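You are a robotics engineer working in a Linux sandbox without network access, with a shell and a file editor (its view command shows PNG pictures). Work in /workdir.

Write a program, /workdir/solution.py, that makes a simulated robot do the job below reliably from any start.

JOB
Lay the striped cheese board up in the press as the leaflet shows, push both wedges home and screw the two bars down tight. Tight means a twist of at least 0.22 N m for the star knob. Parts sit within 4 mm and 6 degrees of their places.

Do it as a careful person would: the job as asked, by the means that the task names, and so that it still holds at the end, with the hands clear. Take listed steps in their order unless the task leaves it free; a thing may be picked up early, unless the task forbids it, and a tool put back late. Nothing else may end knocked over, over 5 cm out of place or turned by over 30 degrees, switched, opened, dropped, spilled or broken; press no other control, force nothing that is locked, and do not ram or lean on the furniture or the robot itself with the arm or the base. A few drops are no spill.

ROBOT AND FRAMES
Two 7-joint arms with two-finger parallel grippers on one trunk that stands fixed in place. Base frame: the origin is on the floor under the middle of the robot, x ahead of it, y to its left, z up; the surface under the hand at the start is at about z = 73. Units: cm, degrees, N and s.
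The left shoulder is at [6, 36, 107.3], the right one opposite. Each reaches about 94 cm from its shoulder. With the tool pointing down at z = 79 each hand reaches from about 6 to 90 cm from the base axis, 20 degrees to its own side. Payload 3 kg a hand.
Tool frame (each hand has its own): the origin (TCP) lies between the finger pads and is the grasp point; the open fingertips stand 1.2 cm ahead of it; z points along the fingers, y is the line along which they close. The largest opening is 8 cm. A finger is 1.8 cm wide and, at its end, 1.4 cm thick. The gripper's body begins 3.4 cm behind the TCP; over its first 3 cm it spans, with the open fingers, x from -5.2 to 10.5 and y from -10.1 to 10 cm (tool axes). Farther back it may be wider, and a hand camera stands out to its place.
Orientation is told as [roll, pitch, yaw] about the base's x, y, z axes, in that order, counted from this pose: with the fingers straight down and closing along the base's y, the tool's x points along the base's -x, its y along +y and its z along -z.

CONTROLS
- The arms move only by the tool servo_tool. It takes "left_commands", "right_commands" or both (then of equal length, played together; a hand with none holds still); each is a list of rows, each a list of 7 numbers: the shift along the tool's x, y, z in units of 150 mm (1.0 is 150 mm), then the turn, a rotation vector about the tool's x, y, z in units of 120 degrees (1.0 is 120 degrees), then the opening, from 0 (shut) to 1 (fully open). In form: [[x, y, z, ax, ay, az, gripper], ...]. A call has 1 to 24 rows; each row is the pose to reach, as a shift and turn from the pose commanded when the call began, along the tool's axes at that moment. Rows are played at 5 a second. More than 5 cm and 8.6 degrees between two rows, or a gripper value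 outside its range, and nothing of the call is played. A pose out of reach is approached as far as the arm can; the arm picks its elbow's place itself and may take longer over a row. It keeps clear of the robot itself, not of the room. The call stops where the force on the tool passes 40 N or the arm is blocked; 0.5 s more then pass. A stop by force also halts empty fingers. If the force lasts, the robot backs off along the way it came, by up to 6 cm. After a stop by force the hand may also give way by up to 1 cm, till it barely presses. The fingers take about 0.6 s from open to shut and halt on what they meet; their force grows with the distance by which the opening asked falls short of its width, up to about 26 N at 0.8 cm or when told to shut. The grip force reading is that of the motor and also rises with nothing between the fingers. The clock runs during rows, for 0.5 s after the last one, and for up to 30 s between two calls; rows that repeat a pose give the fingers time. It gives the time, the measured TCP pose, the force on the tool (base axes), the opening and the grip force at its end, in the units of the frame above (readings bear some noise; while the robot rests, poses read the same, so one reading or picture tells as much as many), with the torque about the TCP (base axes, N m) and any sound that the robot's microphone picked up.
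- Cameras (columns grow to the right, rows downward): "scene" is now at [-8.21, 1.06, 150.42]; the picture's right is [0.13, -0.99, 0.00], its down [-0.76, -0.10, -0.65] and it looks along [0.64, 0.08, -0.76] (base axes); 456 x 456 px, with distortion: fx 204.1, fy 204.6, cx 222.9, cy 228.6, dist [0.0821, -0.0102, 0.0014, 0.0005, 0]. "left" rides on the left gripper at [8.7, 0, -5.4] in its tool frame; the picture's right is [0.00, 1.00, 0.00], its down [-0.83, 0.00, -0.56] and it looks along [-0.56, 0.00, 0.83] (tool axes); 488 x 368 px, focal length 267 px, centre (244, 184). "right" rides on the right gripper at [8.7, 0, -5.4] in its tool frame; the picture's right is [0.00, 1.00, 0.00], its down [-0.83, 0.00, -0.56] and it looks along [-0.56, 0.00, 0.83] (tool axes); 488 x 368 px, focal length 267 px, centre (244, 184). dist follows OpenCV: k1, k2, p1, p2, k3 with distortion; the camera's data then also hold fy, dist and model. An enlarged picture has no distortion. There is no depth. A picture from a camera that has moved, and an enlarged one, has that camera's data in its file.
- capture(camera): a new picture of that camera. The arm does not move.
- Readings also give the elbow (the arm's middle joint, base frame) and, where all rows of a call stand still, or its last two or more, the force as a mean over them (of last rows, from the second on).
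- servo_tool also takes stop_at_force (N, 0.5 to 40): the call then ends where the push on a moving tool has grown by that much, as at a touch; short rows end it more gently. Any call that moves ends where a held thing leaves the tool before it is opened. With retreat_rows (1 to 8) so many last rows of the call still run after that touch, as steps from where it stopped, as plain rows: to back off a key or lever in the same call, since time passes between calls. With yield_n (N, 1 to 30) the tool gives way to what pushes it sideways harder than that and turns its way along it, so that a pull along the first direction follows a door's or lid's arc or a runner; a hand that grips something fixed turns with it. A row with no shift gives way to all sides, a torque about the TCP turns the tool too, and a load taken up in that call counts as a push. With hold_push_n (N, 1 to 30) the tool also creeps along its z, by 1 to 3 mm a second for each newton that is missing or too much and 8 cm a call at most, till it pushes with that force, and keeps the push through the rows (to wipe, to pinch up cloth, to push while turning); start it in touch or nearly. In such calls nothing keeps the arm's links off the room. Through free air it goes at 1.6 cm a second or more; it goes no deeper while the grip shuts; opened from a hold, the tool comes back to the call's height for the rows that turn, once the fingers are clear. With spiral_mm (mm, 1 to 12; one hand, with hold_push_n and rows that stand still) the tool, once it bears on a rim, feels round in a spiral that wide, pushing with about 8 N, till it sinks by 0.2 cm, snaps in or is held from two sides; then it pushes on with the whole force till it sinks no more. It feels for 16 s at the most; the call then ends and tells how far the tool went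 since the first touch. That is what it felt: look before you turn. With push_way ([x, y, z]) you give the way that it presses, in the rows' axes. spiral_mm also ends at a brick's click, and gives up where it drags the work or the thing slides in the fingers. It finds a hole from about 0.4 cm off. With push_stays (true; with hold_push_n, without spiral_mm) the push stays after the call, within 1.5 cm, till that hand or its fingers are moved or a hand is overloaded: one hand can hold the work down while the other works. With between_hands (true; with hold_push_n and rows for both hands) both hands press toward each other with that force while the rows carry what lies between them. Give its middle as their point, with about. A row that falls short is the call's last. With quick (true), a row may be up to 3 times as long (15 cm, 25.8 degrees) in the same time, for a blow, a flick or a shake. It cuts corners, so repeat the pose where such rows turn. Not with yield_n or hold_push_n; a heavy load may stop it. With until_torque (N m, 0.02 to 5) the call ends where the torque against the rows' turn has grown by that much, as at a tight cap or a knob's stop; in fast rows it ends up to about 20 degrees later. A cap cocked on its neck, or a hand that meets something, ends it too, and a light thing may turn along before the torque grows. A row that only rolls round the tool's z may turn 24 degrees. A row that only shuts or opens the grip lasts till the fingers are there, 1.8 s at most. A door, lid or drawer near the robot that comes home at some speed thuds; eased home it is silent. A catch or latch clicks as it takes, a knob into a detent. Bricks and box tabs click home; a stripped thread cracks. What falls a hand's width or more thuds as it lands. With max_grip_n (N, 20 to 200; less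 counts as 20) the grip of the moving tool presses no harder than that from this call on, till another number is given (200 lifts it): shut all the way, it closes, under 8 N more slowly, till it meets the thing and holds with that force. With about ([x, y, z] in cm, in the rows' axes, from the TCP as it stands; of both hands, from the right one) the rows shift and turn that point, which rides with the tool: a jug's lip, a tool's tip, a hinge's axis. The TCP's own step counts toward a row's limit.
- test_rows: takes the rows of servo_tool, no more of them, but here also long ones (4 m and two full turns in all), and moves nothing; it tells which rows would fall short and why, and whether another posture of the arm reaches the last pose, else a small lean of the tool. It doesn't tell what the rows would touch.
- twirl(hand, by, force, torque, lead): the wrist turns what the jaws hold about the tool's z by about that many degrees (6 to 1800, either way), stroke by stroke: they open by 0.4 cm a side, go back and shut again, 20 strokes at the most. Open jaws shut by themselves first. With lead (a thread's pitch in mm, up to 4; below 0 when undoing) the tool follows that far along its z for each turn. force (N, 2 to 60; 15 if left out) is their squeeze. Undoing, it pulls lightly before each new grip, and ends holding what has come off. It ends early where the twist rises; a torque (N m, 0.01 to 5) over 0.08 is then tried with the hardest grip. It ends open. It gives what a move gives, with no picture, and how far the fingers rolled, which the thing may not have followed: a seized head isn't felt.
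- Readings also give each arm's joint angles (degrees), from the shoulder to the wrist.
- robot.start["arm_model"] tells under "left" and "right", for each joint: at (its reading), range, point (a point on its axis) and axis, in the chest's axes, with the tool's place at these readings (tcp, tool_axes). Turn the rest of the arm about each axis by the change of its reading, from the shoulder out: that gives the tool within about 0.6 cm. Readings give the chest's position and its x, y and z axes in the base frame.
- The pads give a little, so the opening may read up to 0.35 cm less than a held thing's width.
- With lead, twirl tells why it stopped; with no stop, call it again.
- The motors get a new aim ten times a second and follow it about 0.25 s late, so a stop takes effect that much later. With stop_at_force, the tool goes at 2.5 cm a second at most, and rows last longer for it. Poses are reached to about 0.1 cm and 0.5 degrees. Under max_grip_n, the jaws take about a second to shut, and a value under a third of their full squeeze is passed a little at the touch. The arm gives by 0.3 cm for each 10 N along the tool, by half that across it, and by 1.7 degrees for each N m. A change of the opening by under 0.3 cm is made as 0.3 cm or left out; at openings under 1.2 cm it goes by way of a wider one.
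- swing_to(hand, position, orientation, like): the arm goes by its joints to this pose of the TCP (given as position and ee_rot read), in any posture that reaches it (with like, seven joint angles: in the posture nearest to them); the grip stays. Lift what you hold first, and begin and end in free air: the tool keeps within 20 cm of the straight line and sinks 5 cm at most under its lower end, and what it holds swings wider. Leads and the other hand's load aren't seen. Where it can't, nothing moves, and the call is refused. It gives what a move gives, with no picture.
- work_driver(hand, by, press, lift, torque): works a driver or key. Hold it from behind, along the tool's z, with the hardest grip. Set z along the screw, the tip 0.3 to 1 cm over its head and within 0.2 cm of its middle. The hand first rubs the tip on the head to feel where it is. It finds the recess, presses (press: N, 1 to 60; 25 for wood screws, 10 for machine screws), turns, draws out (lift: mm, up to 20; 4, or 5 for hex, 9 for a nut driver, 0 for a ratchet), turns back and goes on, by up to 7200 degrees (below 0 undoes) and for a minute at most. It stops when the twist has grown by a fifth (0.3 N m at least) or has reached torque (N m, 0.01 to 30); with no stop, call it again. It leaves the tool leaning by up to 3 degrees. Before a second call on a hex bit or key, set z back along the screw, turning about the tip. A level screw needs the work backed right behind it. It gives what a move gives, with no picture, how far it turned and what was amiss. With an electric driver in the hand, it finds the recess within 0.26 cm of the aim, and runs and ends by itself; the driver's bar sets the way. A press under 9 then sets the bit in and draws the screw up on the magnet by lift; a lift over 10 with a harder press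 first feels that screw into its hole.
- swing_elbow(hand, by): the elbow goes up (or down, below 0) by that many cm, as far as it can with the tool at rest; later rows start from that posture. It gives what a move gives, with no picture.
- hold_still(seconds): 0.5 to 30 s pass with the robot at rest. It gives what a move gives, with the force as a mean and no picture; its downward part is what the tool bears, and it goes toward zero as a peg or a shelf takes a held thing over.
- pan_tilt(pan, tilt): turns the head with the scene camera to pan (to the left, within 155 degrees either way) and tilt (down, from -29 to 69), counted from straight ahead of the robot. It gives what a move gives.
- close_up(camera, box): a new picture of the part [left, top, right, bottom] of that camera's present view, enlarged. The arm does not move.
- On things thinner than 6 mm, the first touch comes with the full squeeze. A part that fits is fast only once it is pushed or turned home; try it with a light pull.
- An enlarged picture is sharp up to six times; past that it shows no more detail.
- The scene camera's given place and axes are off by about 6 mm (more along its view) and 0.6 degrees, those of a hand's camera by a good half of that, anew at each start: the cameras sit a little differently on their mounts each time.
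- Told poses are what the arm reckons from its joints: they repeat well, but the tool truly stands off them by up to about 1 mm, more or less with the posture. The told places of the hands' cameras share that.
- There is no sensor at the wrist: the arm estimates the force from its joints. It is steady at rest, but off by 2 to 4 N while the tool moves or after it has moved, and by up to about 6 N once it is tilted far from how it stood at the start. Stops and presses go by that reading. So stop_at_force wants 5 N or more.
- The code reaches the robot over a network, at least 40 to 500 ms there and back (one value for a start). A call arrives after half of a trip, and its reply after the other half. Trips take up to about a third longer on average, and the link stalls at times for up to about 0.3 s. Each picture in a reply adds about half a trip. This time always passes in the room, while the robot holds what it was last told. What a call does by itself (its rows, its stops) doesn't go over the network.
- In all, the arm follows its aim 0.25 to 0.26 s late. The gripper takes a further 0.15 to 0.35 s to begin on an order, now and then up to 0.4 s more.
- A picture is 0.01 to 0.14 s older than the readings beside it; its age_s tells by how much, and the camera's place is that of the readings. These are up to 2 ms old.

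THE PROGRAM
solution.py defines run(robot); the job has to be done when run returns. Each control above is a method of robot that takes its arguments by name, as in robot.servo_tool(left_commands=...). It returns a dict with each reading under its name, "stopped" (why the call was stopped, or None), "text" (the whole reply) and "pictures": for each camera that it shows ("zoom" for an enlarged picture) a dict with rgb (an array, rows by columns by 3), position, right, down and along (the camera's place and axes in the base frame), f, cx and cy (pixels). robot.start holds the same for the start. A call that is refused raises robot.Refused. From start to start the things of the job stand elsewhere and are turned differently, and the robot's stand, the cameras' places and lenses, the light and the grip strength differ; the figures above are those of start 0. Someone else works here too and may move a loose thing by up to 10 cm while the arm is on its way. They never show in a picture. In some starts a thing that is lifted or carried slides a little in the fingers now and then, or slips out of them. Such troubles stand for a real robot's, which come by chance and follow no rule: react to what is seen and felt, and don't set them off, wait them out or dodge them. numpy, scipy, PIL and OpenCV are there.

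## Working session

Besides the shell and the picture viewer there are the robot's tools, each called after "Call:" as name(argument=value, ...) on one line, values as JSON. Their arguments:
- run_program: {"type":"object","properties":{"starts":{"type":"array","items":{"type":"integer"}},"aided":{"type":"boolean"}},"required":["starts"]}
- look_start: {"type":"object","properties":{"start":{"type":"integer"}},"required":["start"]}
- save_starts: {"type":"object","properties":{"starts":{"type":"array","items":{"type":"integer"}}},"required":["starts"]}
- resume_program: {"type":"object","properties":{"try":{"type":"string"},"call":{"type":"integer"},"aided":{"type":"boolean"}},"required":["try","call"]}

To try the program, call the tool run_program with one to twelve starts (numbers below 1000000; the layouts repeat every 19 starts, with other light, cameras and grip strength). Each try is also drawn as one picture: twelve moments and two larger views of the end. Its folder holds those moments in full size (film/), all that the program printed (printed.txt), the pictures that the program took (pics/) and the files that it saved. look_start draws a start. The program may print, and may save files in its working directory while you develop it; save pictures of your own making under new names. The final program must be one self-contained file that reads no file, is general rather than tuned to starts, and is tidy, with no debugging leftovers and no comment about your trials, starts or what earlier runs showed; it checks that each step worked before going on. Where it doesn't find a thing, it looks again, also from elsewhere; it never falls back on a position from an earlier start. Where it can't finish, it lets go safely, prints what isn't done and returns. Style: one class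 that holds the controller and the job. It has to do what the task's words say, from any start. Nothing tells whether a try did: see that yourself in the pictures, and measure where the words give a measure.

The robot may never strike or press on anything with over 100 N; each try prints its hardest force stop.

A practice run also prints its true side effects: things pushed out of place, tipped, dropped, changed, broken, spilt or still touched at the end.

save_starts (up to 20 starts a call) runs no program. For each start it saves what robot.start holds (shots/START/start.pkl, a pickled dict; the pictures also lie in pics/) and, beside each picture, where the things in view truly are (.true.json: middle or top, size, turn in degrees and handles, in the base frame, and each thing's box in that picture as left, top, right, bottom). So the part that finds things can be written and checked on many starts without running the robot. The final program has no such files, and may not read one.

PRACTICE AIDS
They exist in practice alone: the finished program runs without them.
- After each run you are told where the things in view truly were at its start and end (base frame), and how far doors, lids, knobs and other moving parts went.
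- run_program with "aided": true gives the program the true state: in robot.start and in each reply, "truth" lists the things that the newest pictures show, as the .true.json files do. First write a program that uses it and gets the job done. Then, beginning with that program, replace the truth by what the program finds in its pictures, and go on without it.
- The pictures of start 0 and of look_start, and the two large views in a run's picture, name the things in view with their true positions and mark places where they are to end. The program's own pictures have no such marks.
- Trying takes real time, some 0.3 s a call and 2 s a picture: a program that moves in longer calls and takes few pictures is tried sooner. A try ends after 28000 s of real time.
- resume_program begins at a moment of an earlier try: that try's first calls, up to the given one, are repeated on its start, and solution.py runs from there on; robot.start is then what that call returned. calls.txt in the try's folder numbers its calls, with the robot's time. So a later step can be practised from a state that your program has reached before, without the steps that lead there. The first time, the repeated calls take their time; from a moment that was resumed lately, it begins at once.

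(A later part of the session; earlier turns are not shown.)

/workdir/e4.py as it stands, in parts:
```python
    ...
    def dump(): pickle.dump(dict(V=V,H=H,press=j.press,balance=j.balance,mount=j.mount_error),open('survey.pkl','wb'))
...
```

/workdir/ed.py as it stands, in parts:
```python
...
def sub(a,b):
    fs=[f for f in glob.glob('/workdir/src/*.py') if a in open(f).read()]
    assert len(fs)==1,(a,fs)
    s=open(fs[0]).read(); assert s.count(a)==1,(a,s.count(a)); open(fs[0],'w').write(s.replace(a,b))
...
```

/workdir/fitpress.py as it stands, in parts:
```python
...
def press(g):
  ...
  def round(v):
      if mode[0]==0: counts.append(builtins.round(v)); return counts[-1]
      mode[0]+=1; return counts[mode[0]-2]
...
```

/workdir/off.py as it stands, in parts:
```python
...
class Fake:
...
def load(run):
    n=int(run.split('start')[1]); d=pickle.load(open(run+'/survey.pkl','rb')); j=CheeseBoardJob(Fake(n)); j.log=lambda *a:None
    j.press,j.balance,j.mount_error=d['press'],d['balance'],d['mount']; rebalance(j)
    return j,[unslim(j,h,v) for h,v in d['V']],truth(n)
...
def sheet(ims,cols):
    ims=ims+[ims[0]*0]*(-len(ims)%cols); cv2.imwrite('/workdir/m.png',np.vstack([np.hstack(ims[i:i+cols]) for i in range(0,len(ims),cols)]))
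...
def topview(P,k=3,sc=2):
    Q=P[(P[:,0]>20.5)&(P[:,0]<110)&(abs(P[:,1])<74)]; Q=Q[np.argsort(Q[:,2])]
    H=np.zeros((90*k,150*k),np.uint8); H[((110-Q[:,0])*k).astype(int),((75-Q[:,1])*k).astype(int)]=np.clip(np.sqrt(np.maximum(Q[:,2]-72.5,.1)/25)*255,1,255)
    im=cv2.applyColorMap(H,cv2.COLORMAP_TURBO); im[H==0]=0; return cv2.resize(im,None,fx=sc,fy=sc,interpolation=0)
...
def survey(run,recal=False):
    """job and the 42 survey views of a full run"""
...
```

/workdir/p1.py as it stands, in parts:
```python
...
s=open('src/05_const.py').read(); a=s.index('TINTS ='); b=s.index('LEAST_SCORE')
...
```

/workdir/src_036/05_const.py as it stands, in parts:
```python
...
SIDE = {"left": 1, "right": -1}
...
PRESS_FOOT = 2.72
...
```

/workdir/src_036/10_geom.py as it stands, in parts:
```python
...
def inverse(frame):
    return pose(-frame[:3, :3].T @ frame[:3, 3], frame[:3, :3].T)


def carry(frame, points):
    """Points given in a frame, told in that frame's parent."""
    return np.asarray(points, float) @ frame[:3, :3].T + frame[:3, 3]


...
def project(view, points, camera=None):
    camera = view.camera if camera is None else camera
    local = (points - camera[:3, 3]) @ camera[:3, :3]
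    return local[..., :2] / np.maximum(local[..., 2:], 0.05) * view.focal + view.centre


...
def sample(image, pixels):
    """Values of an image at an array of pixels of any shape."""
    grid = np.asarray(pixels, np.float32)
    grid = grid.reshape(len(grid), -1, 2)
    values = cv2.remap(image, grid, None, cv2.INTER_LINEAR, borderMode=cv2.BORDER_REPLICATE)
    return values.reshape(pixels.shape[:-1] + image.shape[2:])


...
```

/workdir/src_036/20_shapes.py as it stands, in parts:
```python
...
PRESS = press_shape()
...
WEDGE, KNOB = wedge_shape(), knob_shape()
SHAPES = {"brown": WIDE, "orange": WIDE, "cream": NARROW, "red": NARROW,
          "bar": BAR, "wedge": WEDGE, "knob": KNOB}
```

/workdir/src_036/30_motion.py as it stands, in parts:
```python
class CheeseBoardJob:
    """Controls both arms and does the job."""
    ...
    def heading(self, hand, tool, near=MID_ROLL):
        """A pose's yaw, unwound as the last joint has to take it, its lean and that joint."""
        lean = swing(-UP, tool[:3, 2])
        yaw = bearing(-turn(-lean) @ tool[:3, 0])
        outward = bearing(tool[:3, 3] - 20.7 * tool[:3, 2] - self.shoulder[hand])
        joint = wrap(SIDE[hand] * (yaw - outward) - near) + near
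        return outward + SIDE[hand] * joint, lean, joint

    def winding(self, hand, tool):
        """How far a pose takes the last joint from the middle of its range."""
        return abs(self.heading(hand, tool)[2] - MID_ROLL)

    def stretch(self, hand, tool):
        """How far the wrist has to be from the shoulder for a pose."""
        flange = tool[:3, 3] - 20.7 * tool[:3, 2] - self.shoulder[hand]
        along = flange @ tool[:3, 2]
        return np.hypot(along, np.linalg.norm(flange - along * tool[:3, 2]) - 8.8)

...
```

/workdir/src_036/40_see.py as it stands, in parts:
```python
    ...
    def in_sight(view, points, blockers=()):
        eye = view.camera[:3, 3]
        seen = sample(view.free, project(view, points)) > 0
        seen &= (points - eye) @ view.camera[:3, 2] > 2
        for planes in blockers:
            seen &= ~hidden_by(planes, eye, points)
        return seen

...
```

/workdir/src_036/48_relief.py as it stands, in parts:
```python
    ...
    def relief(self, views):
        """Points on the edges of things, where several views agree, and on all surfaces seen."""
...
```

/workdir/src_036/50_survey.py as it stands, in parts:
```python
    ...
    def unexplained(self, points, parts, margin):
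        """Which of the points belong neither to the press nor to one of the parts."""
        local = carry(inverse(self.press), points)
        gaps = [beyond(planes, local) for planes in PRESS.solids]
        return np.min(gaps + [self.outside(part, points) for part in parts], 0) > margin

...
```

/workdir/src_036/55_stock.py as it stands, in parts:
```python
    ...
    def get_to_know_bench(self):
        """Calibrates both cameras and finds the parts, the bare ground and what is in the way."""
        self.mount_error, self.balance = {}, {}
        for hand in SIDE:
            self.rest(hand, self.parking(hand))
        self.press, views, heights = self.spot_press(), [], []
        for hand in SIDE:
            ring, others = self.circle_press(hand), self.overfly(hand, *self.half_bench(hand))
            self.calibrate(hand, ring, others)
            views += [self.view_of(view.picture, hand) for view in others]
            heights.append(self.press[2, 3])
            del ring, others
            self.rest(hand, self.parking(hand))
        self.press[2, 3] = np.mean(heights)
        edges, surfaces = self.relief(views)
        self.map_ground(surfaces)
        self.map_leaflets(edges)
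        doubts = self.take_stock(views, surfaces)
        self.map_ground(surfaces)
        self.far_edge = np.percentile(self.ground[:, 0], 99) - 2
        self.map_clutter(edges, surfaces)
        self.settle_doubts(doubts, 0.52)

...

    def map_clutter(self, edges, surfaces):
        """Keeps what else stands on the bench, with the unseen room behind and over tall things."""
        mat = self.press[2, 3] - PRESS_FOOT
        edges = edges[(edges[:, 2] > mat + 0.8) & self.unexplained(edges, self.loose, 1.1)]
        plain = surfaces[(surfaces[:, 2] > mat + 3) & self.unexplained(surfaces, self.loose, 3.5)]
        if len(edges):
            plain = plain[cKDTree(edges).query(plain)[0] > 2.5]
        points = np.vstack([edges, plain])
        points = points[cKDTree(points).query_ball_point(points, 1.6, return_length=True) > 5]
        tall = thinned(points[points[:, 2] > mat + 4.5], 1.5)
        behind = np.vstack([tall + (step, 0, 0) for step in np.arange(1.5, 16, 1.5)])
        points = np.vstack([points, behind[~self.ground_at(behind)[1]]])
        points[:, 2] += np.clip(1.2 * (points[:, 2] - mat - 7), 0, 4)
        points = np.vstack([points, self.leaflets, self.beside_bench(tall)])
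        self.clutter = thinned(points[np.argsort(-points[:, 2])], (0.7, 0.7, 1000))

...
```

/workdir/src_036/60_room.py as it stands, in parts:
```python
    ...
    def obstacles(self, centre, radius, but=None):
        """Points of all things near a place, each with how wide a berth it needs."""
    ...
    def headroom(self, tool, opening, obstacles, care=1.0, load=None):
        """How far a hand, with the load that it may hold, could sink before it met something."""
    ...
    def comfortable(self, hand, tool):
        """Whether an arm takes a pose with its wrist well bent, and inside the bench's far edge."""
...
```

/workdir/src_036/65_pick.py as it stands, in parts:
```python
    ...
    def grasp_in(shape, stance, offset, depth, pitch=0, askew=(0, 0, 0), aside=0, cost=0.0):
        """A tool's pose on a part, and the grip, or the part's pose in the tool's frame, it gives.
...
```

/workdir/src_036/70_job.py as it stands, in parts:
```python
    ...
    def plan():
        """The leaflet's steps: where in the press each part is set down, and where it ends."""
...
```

```bash
cd /workdir && sed -n 60,100p off.py; cat > t110.py <<'E'
from off import *
run='runs/037_start135'
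j=CheeseBoardJob(Fake(135)); j.log=print
state,loose,seated=pickle.load(open(run+'/state11.pkl','rb'))
vars(j).update(state); j.ground_tree=cKDTree(j.ground[:,:2])
j.loose,j.seated=([Record(kind=k, shape=SHAPES[k], at=at, score=s, misses=0, doubts=0) for k, at, s in parts] for parts in (loose, seated))
for p in j.loose: print(p.kind,p.at[:3,3])
step=j.plan()[11]
g=j.grasp_in(WEDGE,WEDGE.stances[0],WEDGE.offset,step.depth)
print(g.grip, j.far_edge)
for twin in WEDGE.twins:
  for g in [j.grasp_in(WEDGE,s,WEDGE.offset,step.depth) for s in WEDGE.stances if s[2,2]>.9]:
    tool=j.press@step.landing@twin@inverse(g.grip)
    for hand in SIDE:
        ob=j.obstacles(tool[:3,3],22)
        print(hand,tool[:3,3],j.heading(hand,tool)[0],j.comfortable(hand,tool),j.stretch(hand,tool),j.winding(hand,tool),j.headroom(tool,g.width+.4,ob,.4),g.width)
c=carry(inverse(j.press),j.clutter); print(c[(abs(c[:,0])<20)&(abs(c[:,1])<22)])
E
python3 t110.py 2>&1 | head -90; sed -n 70,80p runs/037_start135/log.txt | cut -c1-200
```

```text
    vars(j).update(d); j.ground_tree=cKDTree(j.ground[:,:2])
    j.loose=[Record(kind=k,shape=SHAPES[k],at=levelled(at,16/SHAPES[k].half[0]),score=s,misses=0,doubts=0) for k,at,s in d['loose']]
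    return j
def why(j,p,step,n=5):
    ob=j.obstacles(p.at[:3,3],34,p); R=[]
    for g in j.grasps(p,step.depth):
        for h in SIDE:
            tool=p.at@g.tool
            if j.comfortable(h,tool):
                o=j.span(p.shape,inverse(g.tool))+.5; rs=[room_below(moved_planes(tool,pl),ob.points,.4*(ob.berths+.5*(k>=4))) for k,(_,pl) in enumerate(hand_shape(round(o,1)).solids)]
                k=np.argmin(rs); pl=moved_planes(tool,hand_shape(round(o,1)).solids[k][1])
                R.append((j.headroom(tool,o,ob,.4),h,g,k,pl,np.array(rs)))
    print(len(R),'comfortable')
    for r,h,g,k,pl,rs in sorted(R,key=lambda r:-r[0])[:n]:
        i=np.argmin([room_below(pl,ob.points[i:i+1],.4*(ob.berths[i:i+1]+.5*(k>=4))) for i in range(len(ob.points))])
        print('  %.1f'%r,h,'%.0f'%j.heading(h,p.at@g.tool)[0],j.heading(h,p.at@g.tool)[1].round(),k,ob.points[i],rs.round(1))
def picfiles(run):
    return sorted((f for f in glob.glob(run+'/pics/*.png') if not os.path.basename(f).startswith('000')),key=lambda f:int(os.path.basename(f).split('_')[0]))
def timed(run,t0,t1):
    ts=[float(l.split()[1]) for l in open(run+'/calls.txt') if l.split()[-1] in('capture','close_up')]; fs=picfiles(run); assert len(ts)==len(fs),(len(ts),len(fs))
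    return [f for t,f in zip(ts,fs) if t0<=t<=t1]
def state(run,k):
    n=int(run.split('start')[1]); j=CheeseBoardJob(Fake(n)); j.log=lambda *a:None
    d,lo,se=pickle.load(open(run+'/state%d.pkl'%k,'rb')); vars(j).update(d); j.ground_tree=cKDTree(j.ground[:,:2])
    if 'leaflets' not in d: j.leaflets,j.decoys=j.decoys,[]
    j.loose,j.seated=([Record(kind=k,shape=SHAPES[k],at=at,score=s,misses=0,doubts=0) for k,at,s in P] for P in (lo,se)); return j
def views_at(j,run,t0,t1,hand,width=8.0):
    j.reading=dict(j.reading); j.reading[hand+'_gripper_width']=width
    return [j.view_of(pic(f),hand) for f in timed(run,t0,t1)]
def parts_of(j,V,p,bl=()):
    s=j.support(V,p.shape,p.at,bl); e=[round(j.support(V,x,p.at,bl),2) for x in p.shape.ends]; c=j.colour_fit(V,p.kind,p.at,bl)
    print(p.kind,p.at[:3,3],p.at[:3,2],'score %.2f sup %.2f'%(p.score,s),e,'col %.2f'%c,'plain %.2f'%j.plainness(V,p.shape,p.at))
def part(kind,at): return Record(kind=kind,shape=SHAPES[kind],at=at,score=.5,misses=0,doubts=0)
def rebalance(j):
    for h in j.balance: j.balance[h]=j.balance[h]*np.array([1.036,1.004,.96])
    return j
def survey(run,recal=False):
    """job and the 42 survey views of a full run"""
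    j=state(run,0); fs=picfiles(run); fs=fs[[i for i,f in enumerate(fs) if 'zoom' in f][0]+1:]; V=[]
    for h in SIDE:
        P=[pic(f) for f in fs if h in os.path.basename(f)][:29]
bar [ 52.87 -33.72  75.39]
bar [52.99 26.25 75.41]
knob [ 69.01 -46.76  75.33]
knob [82.96 39.21 75.22]
knob [83.28 32.89 75.21]
knob [89.79 40.1  75.22]
wedge [ 87.03 -42.76  76.45]
wedge [ 78.58 -53.03  74.17]
[[-1.    0.    0.    0.  ]
 [ 0.   -1.    0.    0.  ]
 [ 0.    0.    1.    1.32]
 [ 0.    0.    0.    1.  ]] 102.0564858920738
left [ 69.57 -13.62  82.31] 89.96324942931636 False 71.97342853818111 172.92434137992262 -8.90344982960043 3.6
right [ 69.57 -13.62  82.31] 89.96324942931633 True 58.7400850730605 25.554559485959032 -8.90344982960043 3.6
left [ 69.57 -13.62  82.31] -90.03675057068367 False 71.97342853818111 7.075658620077405 -8.90344982960043 3.6
right [ 69.57 -13.62  82.31] -90.03675057068367 False 58.7400850730605 154.44544051404097 -8.90344982960043 3.6
left [ 69.57 -13.62  82.31] -0.036750570683693695 False 71.97342853818111 82.92434137992257 -13.523435874613524 3.1
right [ 69.57 -13.62  82.31] -0.03675057068366527 True 58.7400850730605 64.44544051404097 -13.523435874613524 3.1
left [ 69.57 -13.62  82.31] -180.03675057068364 False 71.97342853818111 97.07565862007738 -13.523435874613524 3.1
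right [ 69.57 -13.62  82.31] 179.96324942931636 True 58.7400850730605 115.55455948595906 -13.523435874613524 3.1
[[-13.28   2.1    2.06]
 [-13.28   2.92   2.06]
 [-13.28   3.47   2.06]
 ...
 [ 19.81  18.9    9.43]
 [ 19.8   19.89   9.33]
 [ 19.84  21.13   7.6 ]]
276 CHECKPOINT 2 call 199
276 STEP red [0.  6.9 1.1]
276 joints [18. 37. 31.] [-29. -30.   7.]
   call 201 {'1.45 times; it has an f, cx and cy of its own': ''} None
   call 203 {'1.80 times; it has an f, cx and cy of its own': ''} None
282 inspected red [44.84 22.94 74.75] [ 0.43 -0.9   0.06] [-0.13 -0.    0.99] 0.73 
286 last look left [-0.   -0.02 -0.  ] 0.61 cost 0.37 rot [-0.1, -3.5, -64.5] grip [-4.5   0.    0.62]
   call 210 {'stops so far': '1, the hardest at 40 N', 'stopped in row 1 (left hand)': 'the force on the tool passed its limit at 40 N (the readings are from after the stop); the commanded pose is n'}
291 closed 1.35 1.4 [-0.02  0.05 -0.05]
   call 211 {'stops so far': '1, the hardest at 40 N'} None
293 load 1.35 [0.8] [-0.02  0.03  0.03] [ 0.   -0.41  0.09] 
```

```bash
cd /workdir && cat > t110.py <<'E'
from off import *
ims=[]
for r in ['037_start135','037_start132']:
    j=state('runs/'+r,11)
    ims.append(topview(np.vstack([j.clutter,carry(j.press,PRESS.skin)]),3,2))
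    c=carry(inverse(j.press),j.clutter); print(c[(abs(c[:,0])<18)&(abs(c[:,1])<22)&(c[:,2]>4)][::6], len(j.leaflets))
sheet(ims,1)
E
python3 t110.py 2>&1 | head -90
```

```text
[[-11.73 -12.55  17.69]
 [ -7.23 -12.54  17.69]
 [ -2.73 -12.54  17.69]
 [  1.77 -12.54  17.69]] 2300
[] 2806
```

View /workdir/m.png

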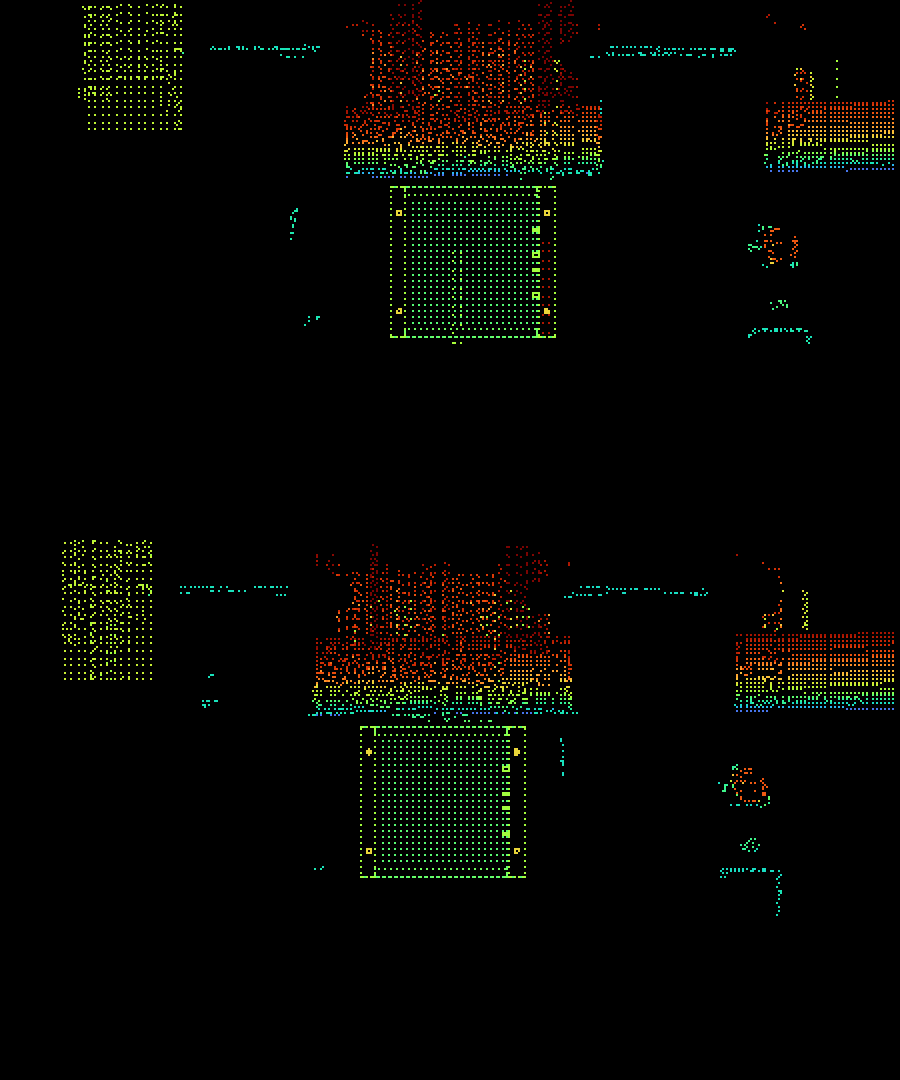

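```bash
cd /workdir && cat > t111.py <<'E'
from off import *
from scipy.sparse.csgraph import connected_components
for r in sorted(glob.glob('runs/03[2-7]_*/state0.pkl')):
    r=r[:-11]; j=state(r,0)
    c=carry(inverse(j.press),j.clutter); c=c[(c[:,0]<12.5)&(abs(c[:,1])<43)&(c[:,2]>0.5)]
    out=[]
    if len(c):
        t=cKDTree(c[:,:2]); n,l=connected_components(t.sparse_distance_matrix(t,2.0))
        for k in range(n):
            q=c[l==k]; out.append('n%d x%.0f..%.0f y%.0f..%.0f z%.1f'%(len(q),q[:,0].min(),q[:,0].max(),q[:,1].min(),q[:,1].max(),q[:,2].max()))
    print(r[5:],out)
E
python3 t111.py 2>&1 | cut -c1-250; cat src/48_relief.py
```

```text
032_start101 []
032_start103 []
032_start104 ['n1 x10..10 y6..6 z1.4']
032_start107 []
032_start109 []
032_start110 ['n4 x-13..-13 y-8..-5 z2.1', 'n18 x-10..2 y-8..-6 z2.1', 'n3 x5..6 y16..16 z9.0']
032_start96 ['n7 x-13..-13 y5..9 z1.8', 'n2 x-9..-8 y23..23 z15.8']
032_start98 []
033_start114 []
033_start115 []
033_start116 []
033_start118 []
033_start119 ['n21 x-13..2 y4..5 z1.8']
033_start123 ['n6 x10..10 y4..8 z1.6']
033_start125 []
033_start126 []
035_start117 []
035_start120 []
035_start121 []
035_start122 []
035_start124 []
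035_start127 []
035_start137 []
035_start144 ['n3 x10..10 y5..6 z1.3']
036_start124 []
036_start127 ['n3 x-11..-10 y40..40 z17.7']
036_start128 []
036_start129 ['n4 x-15..-14 y-17..-16 z17.5', 'n3 x-13..-12 y32..33 z17.0']
036_start130 []
036_start131 ['n8 x10..10 y-10..-5 z2.0']
036_start133 ['n3 x10..10 y2..3 z1.3']
036_start144 ['n4 x-13..-13 y2..4 z1.6']
037_start132 []
037_start134 []
037_start135 ['n22 x-13..2 y2..3 z2.1', 'n22 x-12..3 y-13..-12 z17.7']
037_start136 []
037_start138 []
037_start139 []
037_start140 []
037_start141 []

    # ---------------------------------------------------------------- the relief of the bench

    def half_bench(self, hand, shift=0):
        """The rows and columns of places from which a hand sees its half of the bench."""
        x, y = self.press[:2, 3]
        return (x + np.array([12, -4 - shift, -22 - 2 * shift]),
                y + SIDE[hand] * (np.arange(4, 50, 7) + shift))

    def overfly(self, hand, rows, columns):
        """Overlapping pictures of the bench, taken along a zigzag."""
        views, farthest = [], self.press[0, 3] + 12
        for row, x in enumerate(np.clip(rows, 30, farthest)):
            for stop, y in enumerate(columns[::-1 if row % 2 else 1]):
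                tool = self.hand_pose((x + 2.5 * (-1) ** stop, y, OVERHEAD), 0,
                                      (0, 0.41 * (farthest - x), 0))
                self.rest(hand, self.within_reach(hand, tool))
                views.append(self.picture(hand))
        return views

    @staticmethod
    def texture(view):
        """The fine detail of a view at half size, with the same contrast everywhere."""
        small = cv2.resize(view.lab, None, fx=0.5, fy=0.5, interpolation=cv2.INTER_AREA)
        fine = small - cv2.GaussianBlur(small, (0, 0), 2.5)
        fine /= np.sqrt(cv2.blur(np.sum(fine ** 2, 2), (5, 5)) + 0.7 ** 2)[..., None]
        return fine * cv2.erode(view.free, np.ones((9, 9)))[::2, ::2, None]

    def sweep_heights(self, view, others):
        """For every other pixel, the height at which the other views agree with it, or NaN."""
        own, *textures = (self.texture(v) for v in [view] + others)
        marks = np.float32([(60, 10), (180, 10), (180, 90), (60, 90)])
        eye = view.camera[2, 3]
        levels = eye - 1 / np.linspace(1 / (eye - BENCH + 3), 1 / 8, 110)
        likeness = []
        for level in levels:
            points = on_level(view, 2 * marks + 0.5, level)
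            warped = sum(cv2.warpPerspective(texture, cv2.getPerspectiveTransform(
                np.float32(project(other, points) - 0.5) / 2, marks), own.shape[1::-1])
                for other, texture in zip(others, textures))
            likeness.append(cv2.blur(cv2.transform(warped * own, np.ones((1, 3))), (7, 7)))
        best, peak = np.argmax(likeness, 0), np.max(likeness, 0)
        rival = np.max([layer * (np.abs(best - k) > 3) for k, layer in enumerate(likeness)], 0)
        clear = (peak > 1.1) & (rival < 0.7 * peak) & (best > 0)
        return np.where(clear, np.float32(levels)[best], np.nan)

    def relief(self, views):
        """Points on the edges of things, where several views agree, and on all surfaces seen."""
        edges, surfaces = [], []
        for view in views:
            near = sorted(views, key=lambda v: np.linalg.norm(v.camera[:3, 3] - view.camera[:3, 3]))
            view.heights = self.sweep_heights(view, near[1:4])
            slope = np.sqrt(sum(np.sum(cv2.Sobel(view.lab, -1, *way) ** 2, 2)
                                for way in ((1, 0), (0, 1))))
            sharp = (slope > 0.6 * cv2.dilate(slope, np.ones((19, 19))))[::2, ::2]
            rows, columns = np.nonzero(np.isfinite(view.heights))
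            pixels = 2 * np.column_stack([columns, rows])
            points = on_level(view, pixels, view.heights[rows, columns, None])
            steep = rays(view, pixels)[:, 2] < -0.25
            edges.append(thinned(points[steep & sharp[rows, columns]], 0.4))
            surfaces.append(thinned(points[steep], 0.9))
        return agreed(edges, 0.4, 3), agreed(surfaces, 0.9, 2)
```

```bash
cd /workdir && sed -n 100,120p off.py; cat t103.py; nproc; grep -n "def agreed" -A14 src/10_geom.py; grep -n "def sample" -A12 src/10_geom.py; grep -n "def in_sight" -A14 src/40_see.py
```

```text
        P=[pic(f) for f in fs if h in os.path.basename(f)][:29]
        if recal:
            j.mount_error.pop(h); j.balance.pop(h); W=[j.view_of(p,h) for p in P]; j.calibrate(h,W[:8],W[8:])
        V+=[j.view_of(p,h) for p in P[8:]]
    return j,V
def recal(run,py):
    """job calibrated from the pictures of a final-build run; cached"""
    n=int(run.split('start')[1]); j=CheeseBoardJob(Fake(n)); j.log=lambda *a:print(*[np.round(w,2) if isinstance(w,(float,np.floating,np.ndarray)) else w for w in a]); j.truth_error=lambda p:''
    if os.path.exists(run+'/cal.pkl'):
        j.press,j.mount_error,j.balance=pickle.load(open(run+'/cal.pkl','rb')); return j
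    fs=picfiles(run); fs=fs[[i for i,f in enumerate(fs) if 'zoom' in f][0]+1:]; j.press=pose((66.3,py,77))
    for h in SIDE:
        W=[j.view_of(pic(f),h) for f in [f for f in fs if h in os.path.basename(f)][:29]]; j.calibrate(h,W[:8],W[8:])
    pickle.dump((j.press,j.mount_error,j.balance),open(run+'/cal.pkl','wb')); return j
def load_view(j,f,hand,width):
    j.reading=dict(j.reading); j.reading[hand+'_gripper_width']=width
    v=j.view_of(pic(f),hand); v.camera=CAMERA_MOUNT@j.mount_error[hand]; return v
_state=state
def state(run,k):
    j=_state(run,k); j.decoys=[d for d in j.decoys if isinstance(d,tuple)]; return j
from off import *
import re
# survey regression: python3 t103.py runs...
for run in sys.argv[1:]:
    n=int(run.split('start')[1]); j,V=survey(run); t0=time.time(); old=j.loose; j.loose=[]; j.decoys=[]
    if not os.path.exists(run+'/rel.pkl'):
        E,S=j.relief(V); pickle.dump((E,S,[v.heights for v in V]),open(run+'/rel.pkl','wb'))
    E,S,H=pickle.load(open(run+'/rel.pkl','rb'))
    for v,h in zip(V,H): v.heights=h
    t0=time.time(); j.map_ground(S); j.map_leaflets(E); D=j.take_stock(V,S); T=truth(n)
    def ok(p):
        if p.kind=='knob': return any(o.kind=='knob' and np.linalg.norm((o.at-p.at)[:2,3])<.8 for o in old) or '?'
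        return any(t['kind']==p.kind and np.linalg.norm(p.at[:3,3]-t['centre'])<.8 for t in T)
    f=lambda p:'%s%s %.2f'%({True:'',False:'!',"?":'?'}[ok(p)],p.kind[:3],p.score)+('' if ok(p) is True else str(p.at[:3,3].round().astype(int)))
    print(run[5:],'%.0fs'%(time.time()-t0),'sure',len(j.loose),' '.join(f(p) for p in j.loose if p.score<.64 or ok(p) is not True),'| miss',' '.join(k[:3] for k in j.missing().elements()),'|',' '.join(f(p) for p in j.without_doubles([d for d in D if j.missing()[d.kind]],j.loose)[:9]),flush=True)
2
213:def agreed(clouds, cell, votes):
214-    """The points, one to a cell, that so many of the clouds have in common."""
215-    points = thinned(np.vstack(clouds), cell)
216-    near = [np.isfinite(cKDTree(cloud).query(points, distance_upper_bound=0.3 + cell / 2)[0])
217-            for cloud in clouds]
218-    return points[np.sum(near, 0) >= votes]
173:def sample(image, pixels):
174-    """Values of an image at an array of pixels of any shape."""
175-    grid = np.asarray(pixels, np.float32)
176-    grid = grid.reshape(len(grid), -1, 2)
177-    values = cv2.remap(image, grid, None, cv2.INTER_LINEAR, borderMode=cv2.BORDER_REPLICATE)
178-    return values.reshape(pixels.shape[:-1] + image.shape[2:])
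179-
180-
181-def mask_out(view, pixels):
182-    cv2.fillConvexPoly(view.free, cv2.convexHull(pixels.astype(np.int32)), 0)
183-
184-
185-def thinned(points, cell):
37:    def in_sight(view, points, blockers=()):
38-        eye = view.camera[:3, 3]
39-        seen = sample(view.free, project(view, points)) > 0
40-        seen &= (points - eye) @ view.camera[:3, 2] > 2
41-        for planes in blockers:
42-            seen &= ~hidden_by(planes, eye, points)
43-        return seen
44-
45-    def visible_edges(self, view, shape, at, blockers=()):
46-        """The shape's outline and sharp edges that the view should show."""
47-        eye = carry(inverse(at), view.camera[:3, 3])
48-        points, _, one, other = shape.edges.transpose(1, 0, 2)
49-        facing = [np.sum(normals * (eye - points), 1) > 0 for normals in (one, other)]
50-        shown = (facing[0] != facing[1]) | (facing[0] & (np.sum(one * other, 1) < 0.6))
51-        for planes in shape.solids:
```

```bash
cd /workdir && cat > t112.py <<'E'
from off import *
from scipy.sparse.csgraph import connected_components
def rel(run):
    j,V=survey(run)
    if not os.path.exists(run+'/rel.pkl'):
        E,S=j.relief(V); pickle.dump((E,S,[v.heights for v in V]),open(run+'/rel.pkl','wb'))
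    E,S,H=pickle.load(open(run+'/rel.pkl','rb'))
    for v,h in zip(V,H): v.heights=h
    return j,V,E,S
if __name__=='__main__':
  for run in sys.argv[1:]:
    j,V,edges,surfaces=rel('runs/'+run); self=j
    mat = self.press[2, 3] - PRESS_FOOT
    edges = edges[(edges[:, 2] > mat + 0.8) & self.unexplained(edges, self.loose, 1.1)]
    plain = surfaces[(surfaces[:, 2] > mat + 3) & self.unexplained(surfaces, self.loose, 3.5)]
    plain = plain[cKDTree(edges).query(plain)[0] > 2.5]
    P = np.vstack([edges, plain])
    P = P[cKDTree(P).query_ball_point(P, 1.6, return_length=True) > 5]
    D=np.array([np.where(j.in_sight(v,P),sample(v.heights,project(v,P)/2),np.nan)-P[:,2] for v in V])
    ag=(abs(D)<1).sum(0); th=(D<-2).sum(0)
    t=cKDTree(P); n,l=connected_components(t.sparse_distance_matrix(t,2.0))
    print(run)
    for k in range(n):
        q=P[l==k]; 
        if q[:,2].max()>mat+3 and q[:,0].min()<92: print('  n%d'%len(q),q.min(0).round(),q.max(0).round(),'agree %.1f through %.1f kept %.2f'%(ag[l==k].mean(),th[l==k].mean(),(ag>th)[l==k].mean()))
E
(python3 t112.py 037_start135 032_start96 036_start127 > a.out 2>&1 &  python3 t112.py 036_start129 032_start110 037_start132 > b.out 2>&1; wait); cat a.out b.out
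```

```text
037_start135
  n8 [53. -2. 79.] [53. -0. 79.] agree 2.2 through 0.8 kept 1.00
  n14 [ 66. -54.  81.] [ 67. -53.  82.] agree 2.3 through 0.0 kept 1.00
  n64 [ 66. -58.  84.] [ 72. -52.  85.] agree 2.7 through 0.0 kept 0.95
  n3972 [ 80. -26.  75.] [92. 18. 93.] agree 10.4 through 0.0 kept 1.00
  n98 [ 83. -63.  75.] [ 84. -55.  77.] agree 6.2 through 0.0 kept 1.00
  n196 [ 83. -59.  75.] [ 93. -52.  91.] agree 3.8 through 0.1 kept 0.99
  n67 [ 85. -61.  79.] [ 88. -57.  82.] agree 3.8 through 0.0 kept 1.00
  n22 [88. 45. 80.] [93. 48. 81.] agree 2.1 through 0.0 kept 0.95
  n11 [ 90. -60.  87.] [ 91. -58.  88.] agree 2.4 through 0.0 kept 1.00
  n20 [ 91. -21.  91.] [ 92. -18.  91.] agree 3.0 through 0.0 kept 1.00
  n5 [ 55. -17.  90.] [ 56. -16.  91.] agree 0.8 through 3.4 kept 0.00
  n73 [ 91. -20.  92.] [ 95. -15.  98.] agree 0.8 through 0.0 kept 0.63
032_start96
  n18 [53. 11. 79.] [53. 15. 79.] agree 2.3 through 1.9 kept 0.50
  n114 [ 65. -48.  75.] [ 73. -40.  78.] agree 4.7 through 0.0 kept 1.00
  n113 [ 66. -48.  80.] [ 72. -42.  85.] agree 3.5 through 0.0 kept 0.98
  n3468 [ 80. -16.  75.] [93. 28. 94.] agree 9.7 through 0.0 kept 1.00
  n297 [ 82. -53.  75.] [ 93. -43.  91.] agree 4.6 through 0.1 kept 1.00
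  n8 [ 84. -62.  77.] [ 84. -61.  77.] agree 3.0 through 0.0 kept 1.00
  n8 [ 83. -58.  77.] [ 85. -56.  77.] agree 2.9 through 0.0 kept 1.00
  n80 [87. 55. 79.] [93. 66. 80.] agree 4.2 through 0.0 kept 1.00
  n11 [ 90. -50.  88.] [ 91. -48.  88.] agree 2.7 through 0.0 kept 1.00
  n8 [42. 50. 90.] [43. 51. 90.] agree 0.1 through 0.5 kept 0.12
  n6 [57. 29. 88.] [58. 29. 89.] agree 0.8 through 6.0 kept 0.00
  n57 [ 84. -55.  78.] [ 90. -49.  86.] agree 1.5 through 0.0 kept 0.89
  n8 [86. 58. 79.] [87. 59. 80.] agree 1.1 through 0.0 kept 0.50
036_start127
  n118 [ 66. -57.  75.] [ 72. -50.  77.] agree 4.7 through 0.1 kept 0.99
  n110 [ 66. -58.  80.] [ 72. -52.  87.] agree 3.2 through 0.0 kept 1.00
  n3540 [ 80. -26.  75.] [93. 18. 94.] agree 9.1 through 0.0 kept 1.00
  n50 [ 83. -74.  75.] [ 85. -67.  77.] agree 4.1 through 0.0 kept 1.00
  n299 [ 83. -63.  75.] [ 92. -53.  90.] agree 4.7 through 0.0 kept 1.00
  n13 [ 85. -64.  79.] [ 86. -63.  81.] agree 2.4 through 0.0 kept 1.00
  n78 [87. 45. 80.] [95. 59. 80.] agree 4.0 through 0.0 kept 1.00
  n50 [ 91. -21.  91.] [ 93. -15.  94.] agree 2.0 through 0.0 kept 0.96
  n6 [41. 42. 90.] [42. 43. 90.] agree 1.0 through 0.0 kept 0.83
  n8 [55. 36. 90.] [56. 37. 91.] agree 1.0 through 3.9 kept 0.00
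  n13 [87. 48. 79.] [88. 52. 81.] agree 0.9 through 0.0 kept 0.77
  n7 [87. 58. 79.] [88. 60. 80.] agree 1.6 through 0.0 kept 0.86
  n45 [ 88. -63.  83.] [ 91. -58.  88.] agree 1.4 through 0.0 kept 0.98
036_start129
  n86 [ 67. -53.  84.] [ 72. -47.  87.] agree 3.0 through 0.0 kept 0.99
  n3734 [ 80. -21.  75.] [92. 23. 93.] agree 10.1 through 0.0 kept 1.00
  n218 [ 82. -57.  75.] [ 88. -48.  82.] agree 5.1 through 0.1 kept 0.99
  n100 [ 87. -53.  84.] [ 93. -48.  91.] agree 3.5 through 0.0 kept 1.00
  n7 [87. 51. 80.] [87. 52. 80.] agree 3.7 through 0.0 kept 1.00
  n35 [90. 50. 80.] [92. 56. 80.] agree 4.7 through 0.0 kept 1.00
  n69 [ 91. -16.  91.] [ 93. -11.  93.] agree 2.8 through 0.0 kept 0.99
  n6 [42. 44. 90.] [43. 45. 90.] agree 1.0 through 0.3 kept 0.67
  n6 [ 52. -16.  90.] [ 53. -15.  91.] agree 0.3 through 1.3 kept 0.00
  n10 [53. 56. 79.] [54. 58. 80.] agree 1.1 through 0.0 kept 0.80
  n8 [54. 33. 89.] [55. 34. 90.] agree 0.8 through 2.5 kept 0.00
  n11 [ 66. -49.  81.] [ 67. -48.  82.] agree 1.2 through 0.2 kept 0.82
  n10 [ 69. -48.  80.] [ 70. -47.  82.] agree 1.1 through 0.1 kept 0.60
  n9 [74. 48. 85.] [74. 50. 86.] agree 1.0 through 0.0 kept 0.89
  n53 [ 84. -60.  78.] [ 91. -56.  86.] agree 1.5 through 0.0 kept 0.87
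  n33 [86. 55. 78.] [88. 61. 80.] agree 1.5 through 0.0 kept 0.79
  n35 [91. 59. 79.] [96. 65. 80.] agree 1.5 through 0.0 kept 0.91
032_start110
  n12 [53. -7. 79.] [53. -4. 79.] agree 2.7 through 2.5 kept 0.50
  n59 [ 66. -53.  85.] [ 71. -48.  87.] agree 3.3 through 0.0 kept 1.00
  n18 [ 66. -49.  80.] [ 67. -48.  82.] agree 2.6 through 0.0 kept 1.00
  n3393 [ 81. -21.  75.] [92. 23. 92.] agree 9.6 through 0.0 kept 1.00
  n127 [ 82. -60.  75.] [ 88. -50.  82.] agree 4.6 through 0.0 kept 1.00
  n131 [ 83. -50.  75.] [ 91. -48.  89.] agree 4.1 through 0.1 kept 0.99
  n3 [88. 50. 80.] [89. 50. 80.] agree 3.7 through 0.0 kept 1.00
  n101 [ 90. -17.  89.] [92. -7. 93.] agree 2.9 through 0.0 kept 0.98
  n55 [91. 50. 79.] [94. 61. 80.] agree 4.5 through 0.0 kept 1.00
  n8 [ 66. -52.  81.] [ 67. -52.  82.] agree 1.2 through 0.0 kept 1.00
  n8 [ 70. -48.  80.] [ 71. -48.  81.] agree 1.2 through 0.0 kept 0.88
  n4 [71. 17. 83.] [73. 17. 83.] agree 0.0 through 10.0 kept 0.00
  n10 [ 86. -17.  83.] [ 87. -15.  83.] agree 3.5 through 0.0 kept 1.00
  n45 [ 87. -59.  83.] [ 91. -54.  86.] agree 1.6 through 0.0 kept 0.89
  n24 [86. 53. 79.] [88. 61. 80.] agree 1.2 through 0.0 kept 0.88
  n12 [91. -5. 90.] [92. -3. 92.] agree 1.2 through 0.0 kept 0.75
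037_start132
  n7 [ 66. -52.  81.] [ 67. -51.  81.] agree 1.9 through 0.0 kept 1.00
  n93 [ 67. -53.  85.] [ 72. -47.  85.] agree 3.6 through 0.0 kept 1.00
  n41 [ 66. -49.  75.] [ 69. -45.  77.] agree 4.7 through 0.0 kept 1.00
  n13 [ 66. -49.  81.] [ 67. -48.  82.] agree 3.0 through 0.0 kept 1.00
  n3696 [ 80. -21.  75.] [92. 24. 93.] agree 10.1 through 0.0 kept 1.00
  n343 [ 82. -57.  75.] [ 93. -47.  91.] agree 4.6 through 0.1 kept 0.99
  n17 [ 90. -55.  88.] [ 91. -52.  88.] agree 3.2 through 0.0 kept 1.00
  n70 [ 91. -16.  91.] [ 93. -11.  94.] agree 2.5 through 0.0 kept 0.99
  n11 [ 70. -48.  80.] [ 71. -47.  82.] agree 0.9 through 0.1 kept 0.64
  n17 [ 85. -60.  79.] [ 87. -59.  81.] agree 1.0 through 0.0 kept 0.65
  n14 [ 86. -17.  83.] [ 87. -14.  83.] agree 2.5 through 0.0 kept 1.00
  n15 [87. 54. 79.] [88. 60. 80.] agree 1.1 through 0.0 kept 0.73
  n7 [92. 12. 93.] [93. 14. 94.] agree 0.9 through 0.0 kept 0.86
```

```bash
cd /workdir && cat ed.py && cat > p.py <<'E'
from ed import *
sub('src/55_stock.py','''    def map_clutter(self, edges, surfaces):
''','''    def credible(self, views, points):
        """Which points are no mismatches: not alone, nor a speck aloft, nor seen through."""
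        tree = cKDTree(points)
        near, around = (tree.query_ball_point(points, far, return_length=True) for far in (1.6, 6))
        gaps = np.array([np.where(self.in_sight(view, points), points[:, 2], np.nan)
                         - sample(view.heights, project(view, points) / 2) for view in views])
        return ((near > 5) & ((around > 20) | (points[:, 2] < self.press[2, 3] + 5))
                & (np.sum(gaps > 2, 0) <= np.sum(np.abs(gaps) < 1, 0)))

    def map_clutter(self, views, edges, surfaces):
''')
sub('src/55_stock.py','''        points = points[cKDTree(points).query_ball_point(points, 1.6, return_length=True) > 5]
''','''        off_press = (np.abs(carry(inverse(self.press), points)[:, :2] + (0.7, 0)) > 13.7).any(1)
        points = points[self.credible(views, points) & off_press]
''')
sub('src/55_stock.py','self.map_clutter(edges, surfaces)','self.map_clutter(views, edges, surfaces)')
E
python3 p.py; cat > t113.py <<'E'
from t112 import *
ims=[]
for run in sys.argv[1:]:
    j,V,E,S=rel(run); old=j.clutter; j.map_clutter(V,E,S)
    d=cKDTree(j.clutter).query(old)[0]; lost=old[d>3]
    c=carry(inverse(j.press),j.clutter); c=c[(c[:,0]<12.5)&(abs(c[:,1])<43)&(c[:,2]>0.5)]
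    out=[]
    if len(lost):
        t=cKDTree(lost[:,:2]); n,l=connected_components(t.sparse_distance_matrix(t,2.5))
        out=['n%d %s'%((l==k).sum(),lost[l==k].mean(0).round()) for k in range(n)]
    b=j.clutter[(abs(j.clutter[:,0]-69)<5)&(j.clutter[:,1]<j.press[1,3]-44)]
    print(run[5:],len(old),len(j.clutter),'left in zone',len(c),'bottle %.1f'%b[:,2].max(),'lost',out,flush=True)
E
R=($(ls -d runs/03[2-7]*/rel.pkl | sed 's#/rel.pkl##')); echo ${#R[@]}; (python3 t113.py ${R[@]:0:14} > a.out 2>&1 & python3 t113.py ${R[@]:14} > b.out 2>&1; wait); cat a.out b.out | cut -c1-250
```

```text
import glob
def sub(a,b):
    fs=[f for f in glob.glob('/workdir/src/*.py') if a in open(f).read()]
    assert len(fs)==1,(a,fs)
    s=open(fs[0]).read(); assert s.count(a)==1,(a,s.count(a)); open(fs[0],'w').write(s.replace(a,b))
def redef(name,text):
    """replace a function or method (with its decorator) by text"""
    import re
    for f in glob.glob('/workdir/src/*.py'):
        s=open(f).read(); m=re.search(r'^( *)(@.*\n *)?def %s\('%name,s,re.M)
        if m:
            ind=len(m.group(1)); e=re.compile(r'\n+(?= {0,%d}\S)'%ind).search(s,m.end())
            end=e.start() if e else len(s.rstrip())
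            open(f,'w').write(s[:m.start()]+text.strip('\n')+s[end:] if text else s[:m.start()].rstrip('\n')+s[end:]); return
    assert 0,name
21
Traceback (most recent call last):
  File "/workdir/t113.py", line 4, in <module>
    j,V,E,S=rel(run); old=j.clutter; j.map_clutter(V,E,S)
                                     ~~~~~~~~~~~~~^^^^^^^
TypeError: CheeseBoardJob.map_clutter() takes 3 positional arguments but 4 were given
Traceback (most recent call last):
  File "/workdir/t113.py", line 4, in <module>
    j,V,E,S=rel(run); old=j.clutter; j.map_clutter(V,E,S)
                                     ~~~~~~~~~~~~~^^^^^^^
TypeError: CheeseBoardJob.map_clutter() takes 3 positional arguments but 4 were givenTraceback (most recent call last):
  File "/workdir/p.py", line 2, in <module>
    sub('src/55_stock.py','''    def map_clutter(self, edges, surfaces):
    ~~~^^^^^^^^^^^^^^^^^^^^^^^^^^^^^^^^^^^^^^^^^^^^^^^^^^^^^^^^^^^^^^^^^
    ''','''    def credible(self, views, points):
    ^^^^^^^^^^^^^^^^^^^^^^^^^^^^^^^^^^^^^^^^^^^^^
    ...<8 lines>...
        def map_clutter(self, views, edges, surfaces):
        ^^^^^^^^^^^^^^^^^^^^^^^^^^^^^^^^^^^^^^^^^^^^^^
    ''')
    ^^^^
TypeError: sub() takes 2 positional arguments but 3 were given
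```

```bash
cd /workdir && sed -i "s#sub('src/55_stock.py',#sub(#; s#(np.abs(carry(inverse(self.press), points)\[:, :2\] + (0.7, 0)) > 13.7).any(1)#np.abs(carry(inverse(self.press), points)[:, :2]).max(1) > 14#" p.py && python3 p.py && grep -n "off_press" src/55_stock.py
R=($(ls -d runs/03[2-7]*/rel.pkl | sed 's#/rel.pkl##')); echo ${#R[@]}; (python3 t113.py ${R[@]:0:11} > a.out 2>&1 & sleep 2; python3 t113.py ${R[@]:11} > b.out 2>&1; wait); cat a.out b.out | cut -c1-250
```

```text
124:        off_press = np.abs(carry(inverse(self.press), points)[:, :2]).max(1) > 14
125:        points = points[self.credible(views, points) & off_press]
21
032_start107 3982 3951 left in zone 0 bottle 88.8 lost ['n1 [76. 27. 75.]', 'n3 [ 97. -28.  79.]']
032_start109 3997 3980 left in zone 0 bottle 89.5 lost []
032_start110 3619 3593 left in zone 0 bottle 91.2 lost ['n4 [53. -5. 79.]', 'n18 [62. -6. 79.]', 'n3 [72. 17. 85.]']
032_start96 3672 3673 left in zone 0 bottle 89.4 lost ['n4 [43. 50. 94.]', 'n7 [53. 13. 79.]', 'n2 [58. 29. 93.]']
032_start98 3587 3578 left in zone 0 bottle 89.6 lost ['n1 [107. -48.  94.]']
033_start114 4066 4077 left in zone 0 bottle 89.6 lost ['n4 [43. 51. 94.]']
033_start116 3443 3435 left in zone 0 bottle 88.8 lost ['n2 [ 92. -26.  79.]', 'n3 [107. -26.  79.]']
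033_start119 3975 3950 left in zone 0 bottle 91.0 lost ['n5 [43. 52. 94.]', 'n21 [61. 11. 79.]']
033_start126 4056 4032 left in zone 0 bottle 91.1 lost []
035_start117 3724 3718 left in zone 0 bottle 90.9 lost ['n2 [ 90. -21.  80.]']
035_start120 3760 3741 left in zone 0 bottle 90.8 lost ['n14 [102.  14. 101.]', 'n2 [107. -20.  79.]']
035_start121 4005 4005 left in zone 0 bottle 89.2 lost []
035_start122 4146 4136 left in zone 0 bottle 89.4 lost []
035_start124 3598 3603 left in zone 0 bottle 91.0 lost ['n2 [58. 16. 75.]']
035_start127 3682 3677 left in zone 0 bottle 91.2 lost ['n3 [42. 42. 95.]', 'n1 [82. 27. 76.]', 'n1 [96.  4. 81.]']
035_start137 3723 3703 left in zone 0 bottle 89.1 lost ['n3 [43. 42. 94.]', 'n2 [81. 28. 75.]', 'n3 [94. 41. 75.]']
035_start144 3839 3820 left in zone 0 bottle 91.1 lost ['n3 [43. 51. 94.]', 'n2 [ 72. -42.  76.]', 'n3 [76. 12. 78.]']
036_start127 3745 3739 left in zone 0 bottle 91.1 lost ['n5 [41. 42. 94.]', 'n3 [56. 36. 94.]']
036_start129 3759 3737 left in zone 0 bottle 90.7 lost ['n3 [43. 45. 94.]', 'n4 [ 52. -16.  95.]', 'n3 [54. 34. 94.]', 'n4 [74. 49. 90.]']
037_start132 3767 3750 left in zone 0 bottle 89.2 lost ['n1 [ 94.  13. 101.]', 'n1 [109.  13. 101.]']
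037_start135 3569 3526 left in zone 0 bottle 89.1 lost ['n22 [60. -1. 79.]', 'n22 [ 62. -16.  95.]', 'n5 [ 97. -64.  79.]']
```

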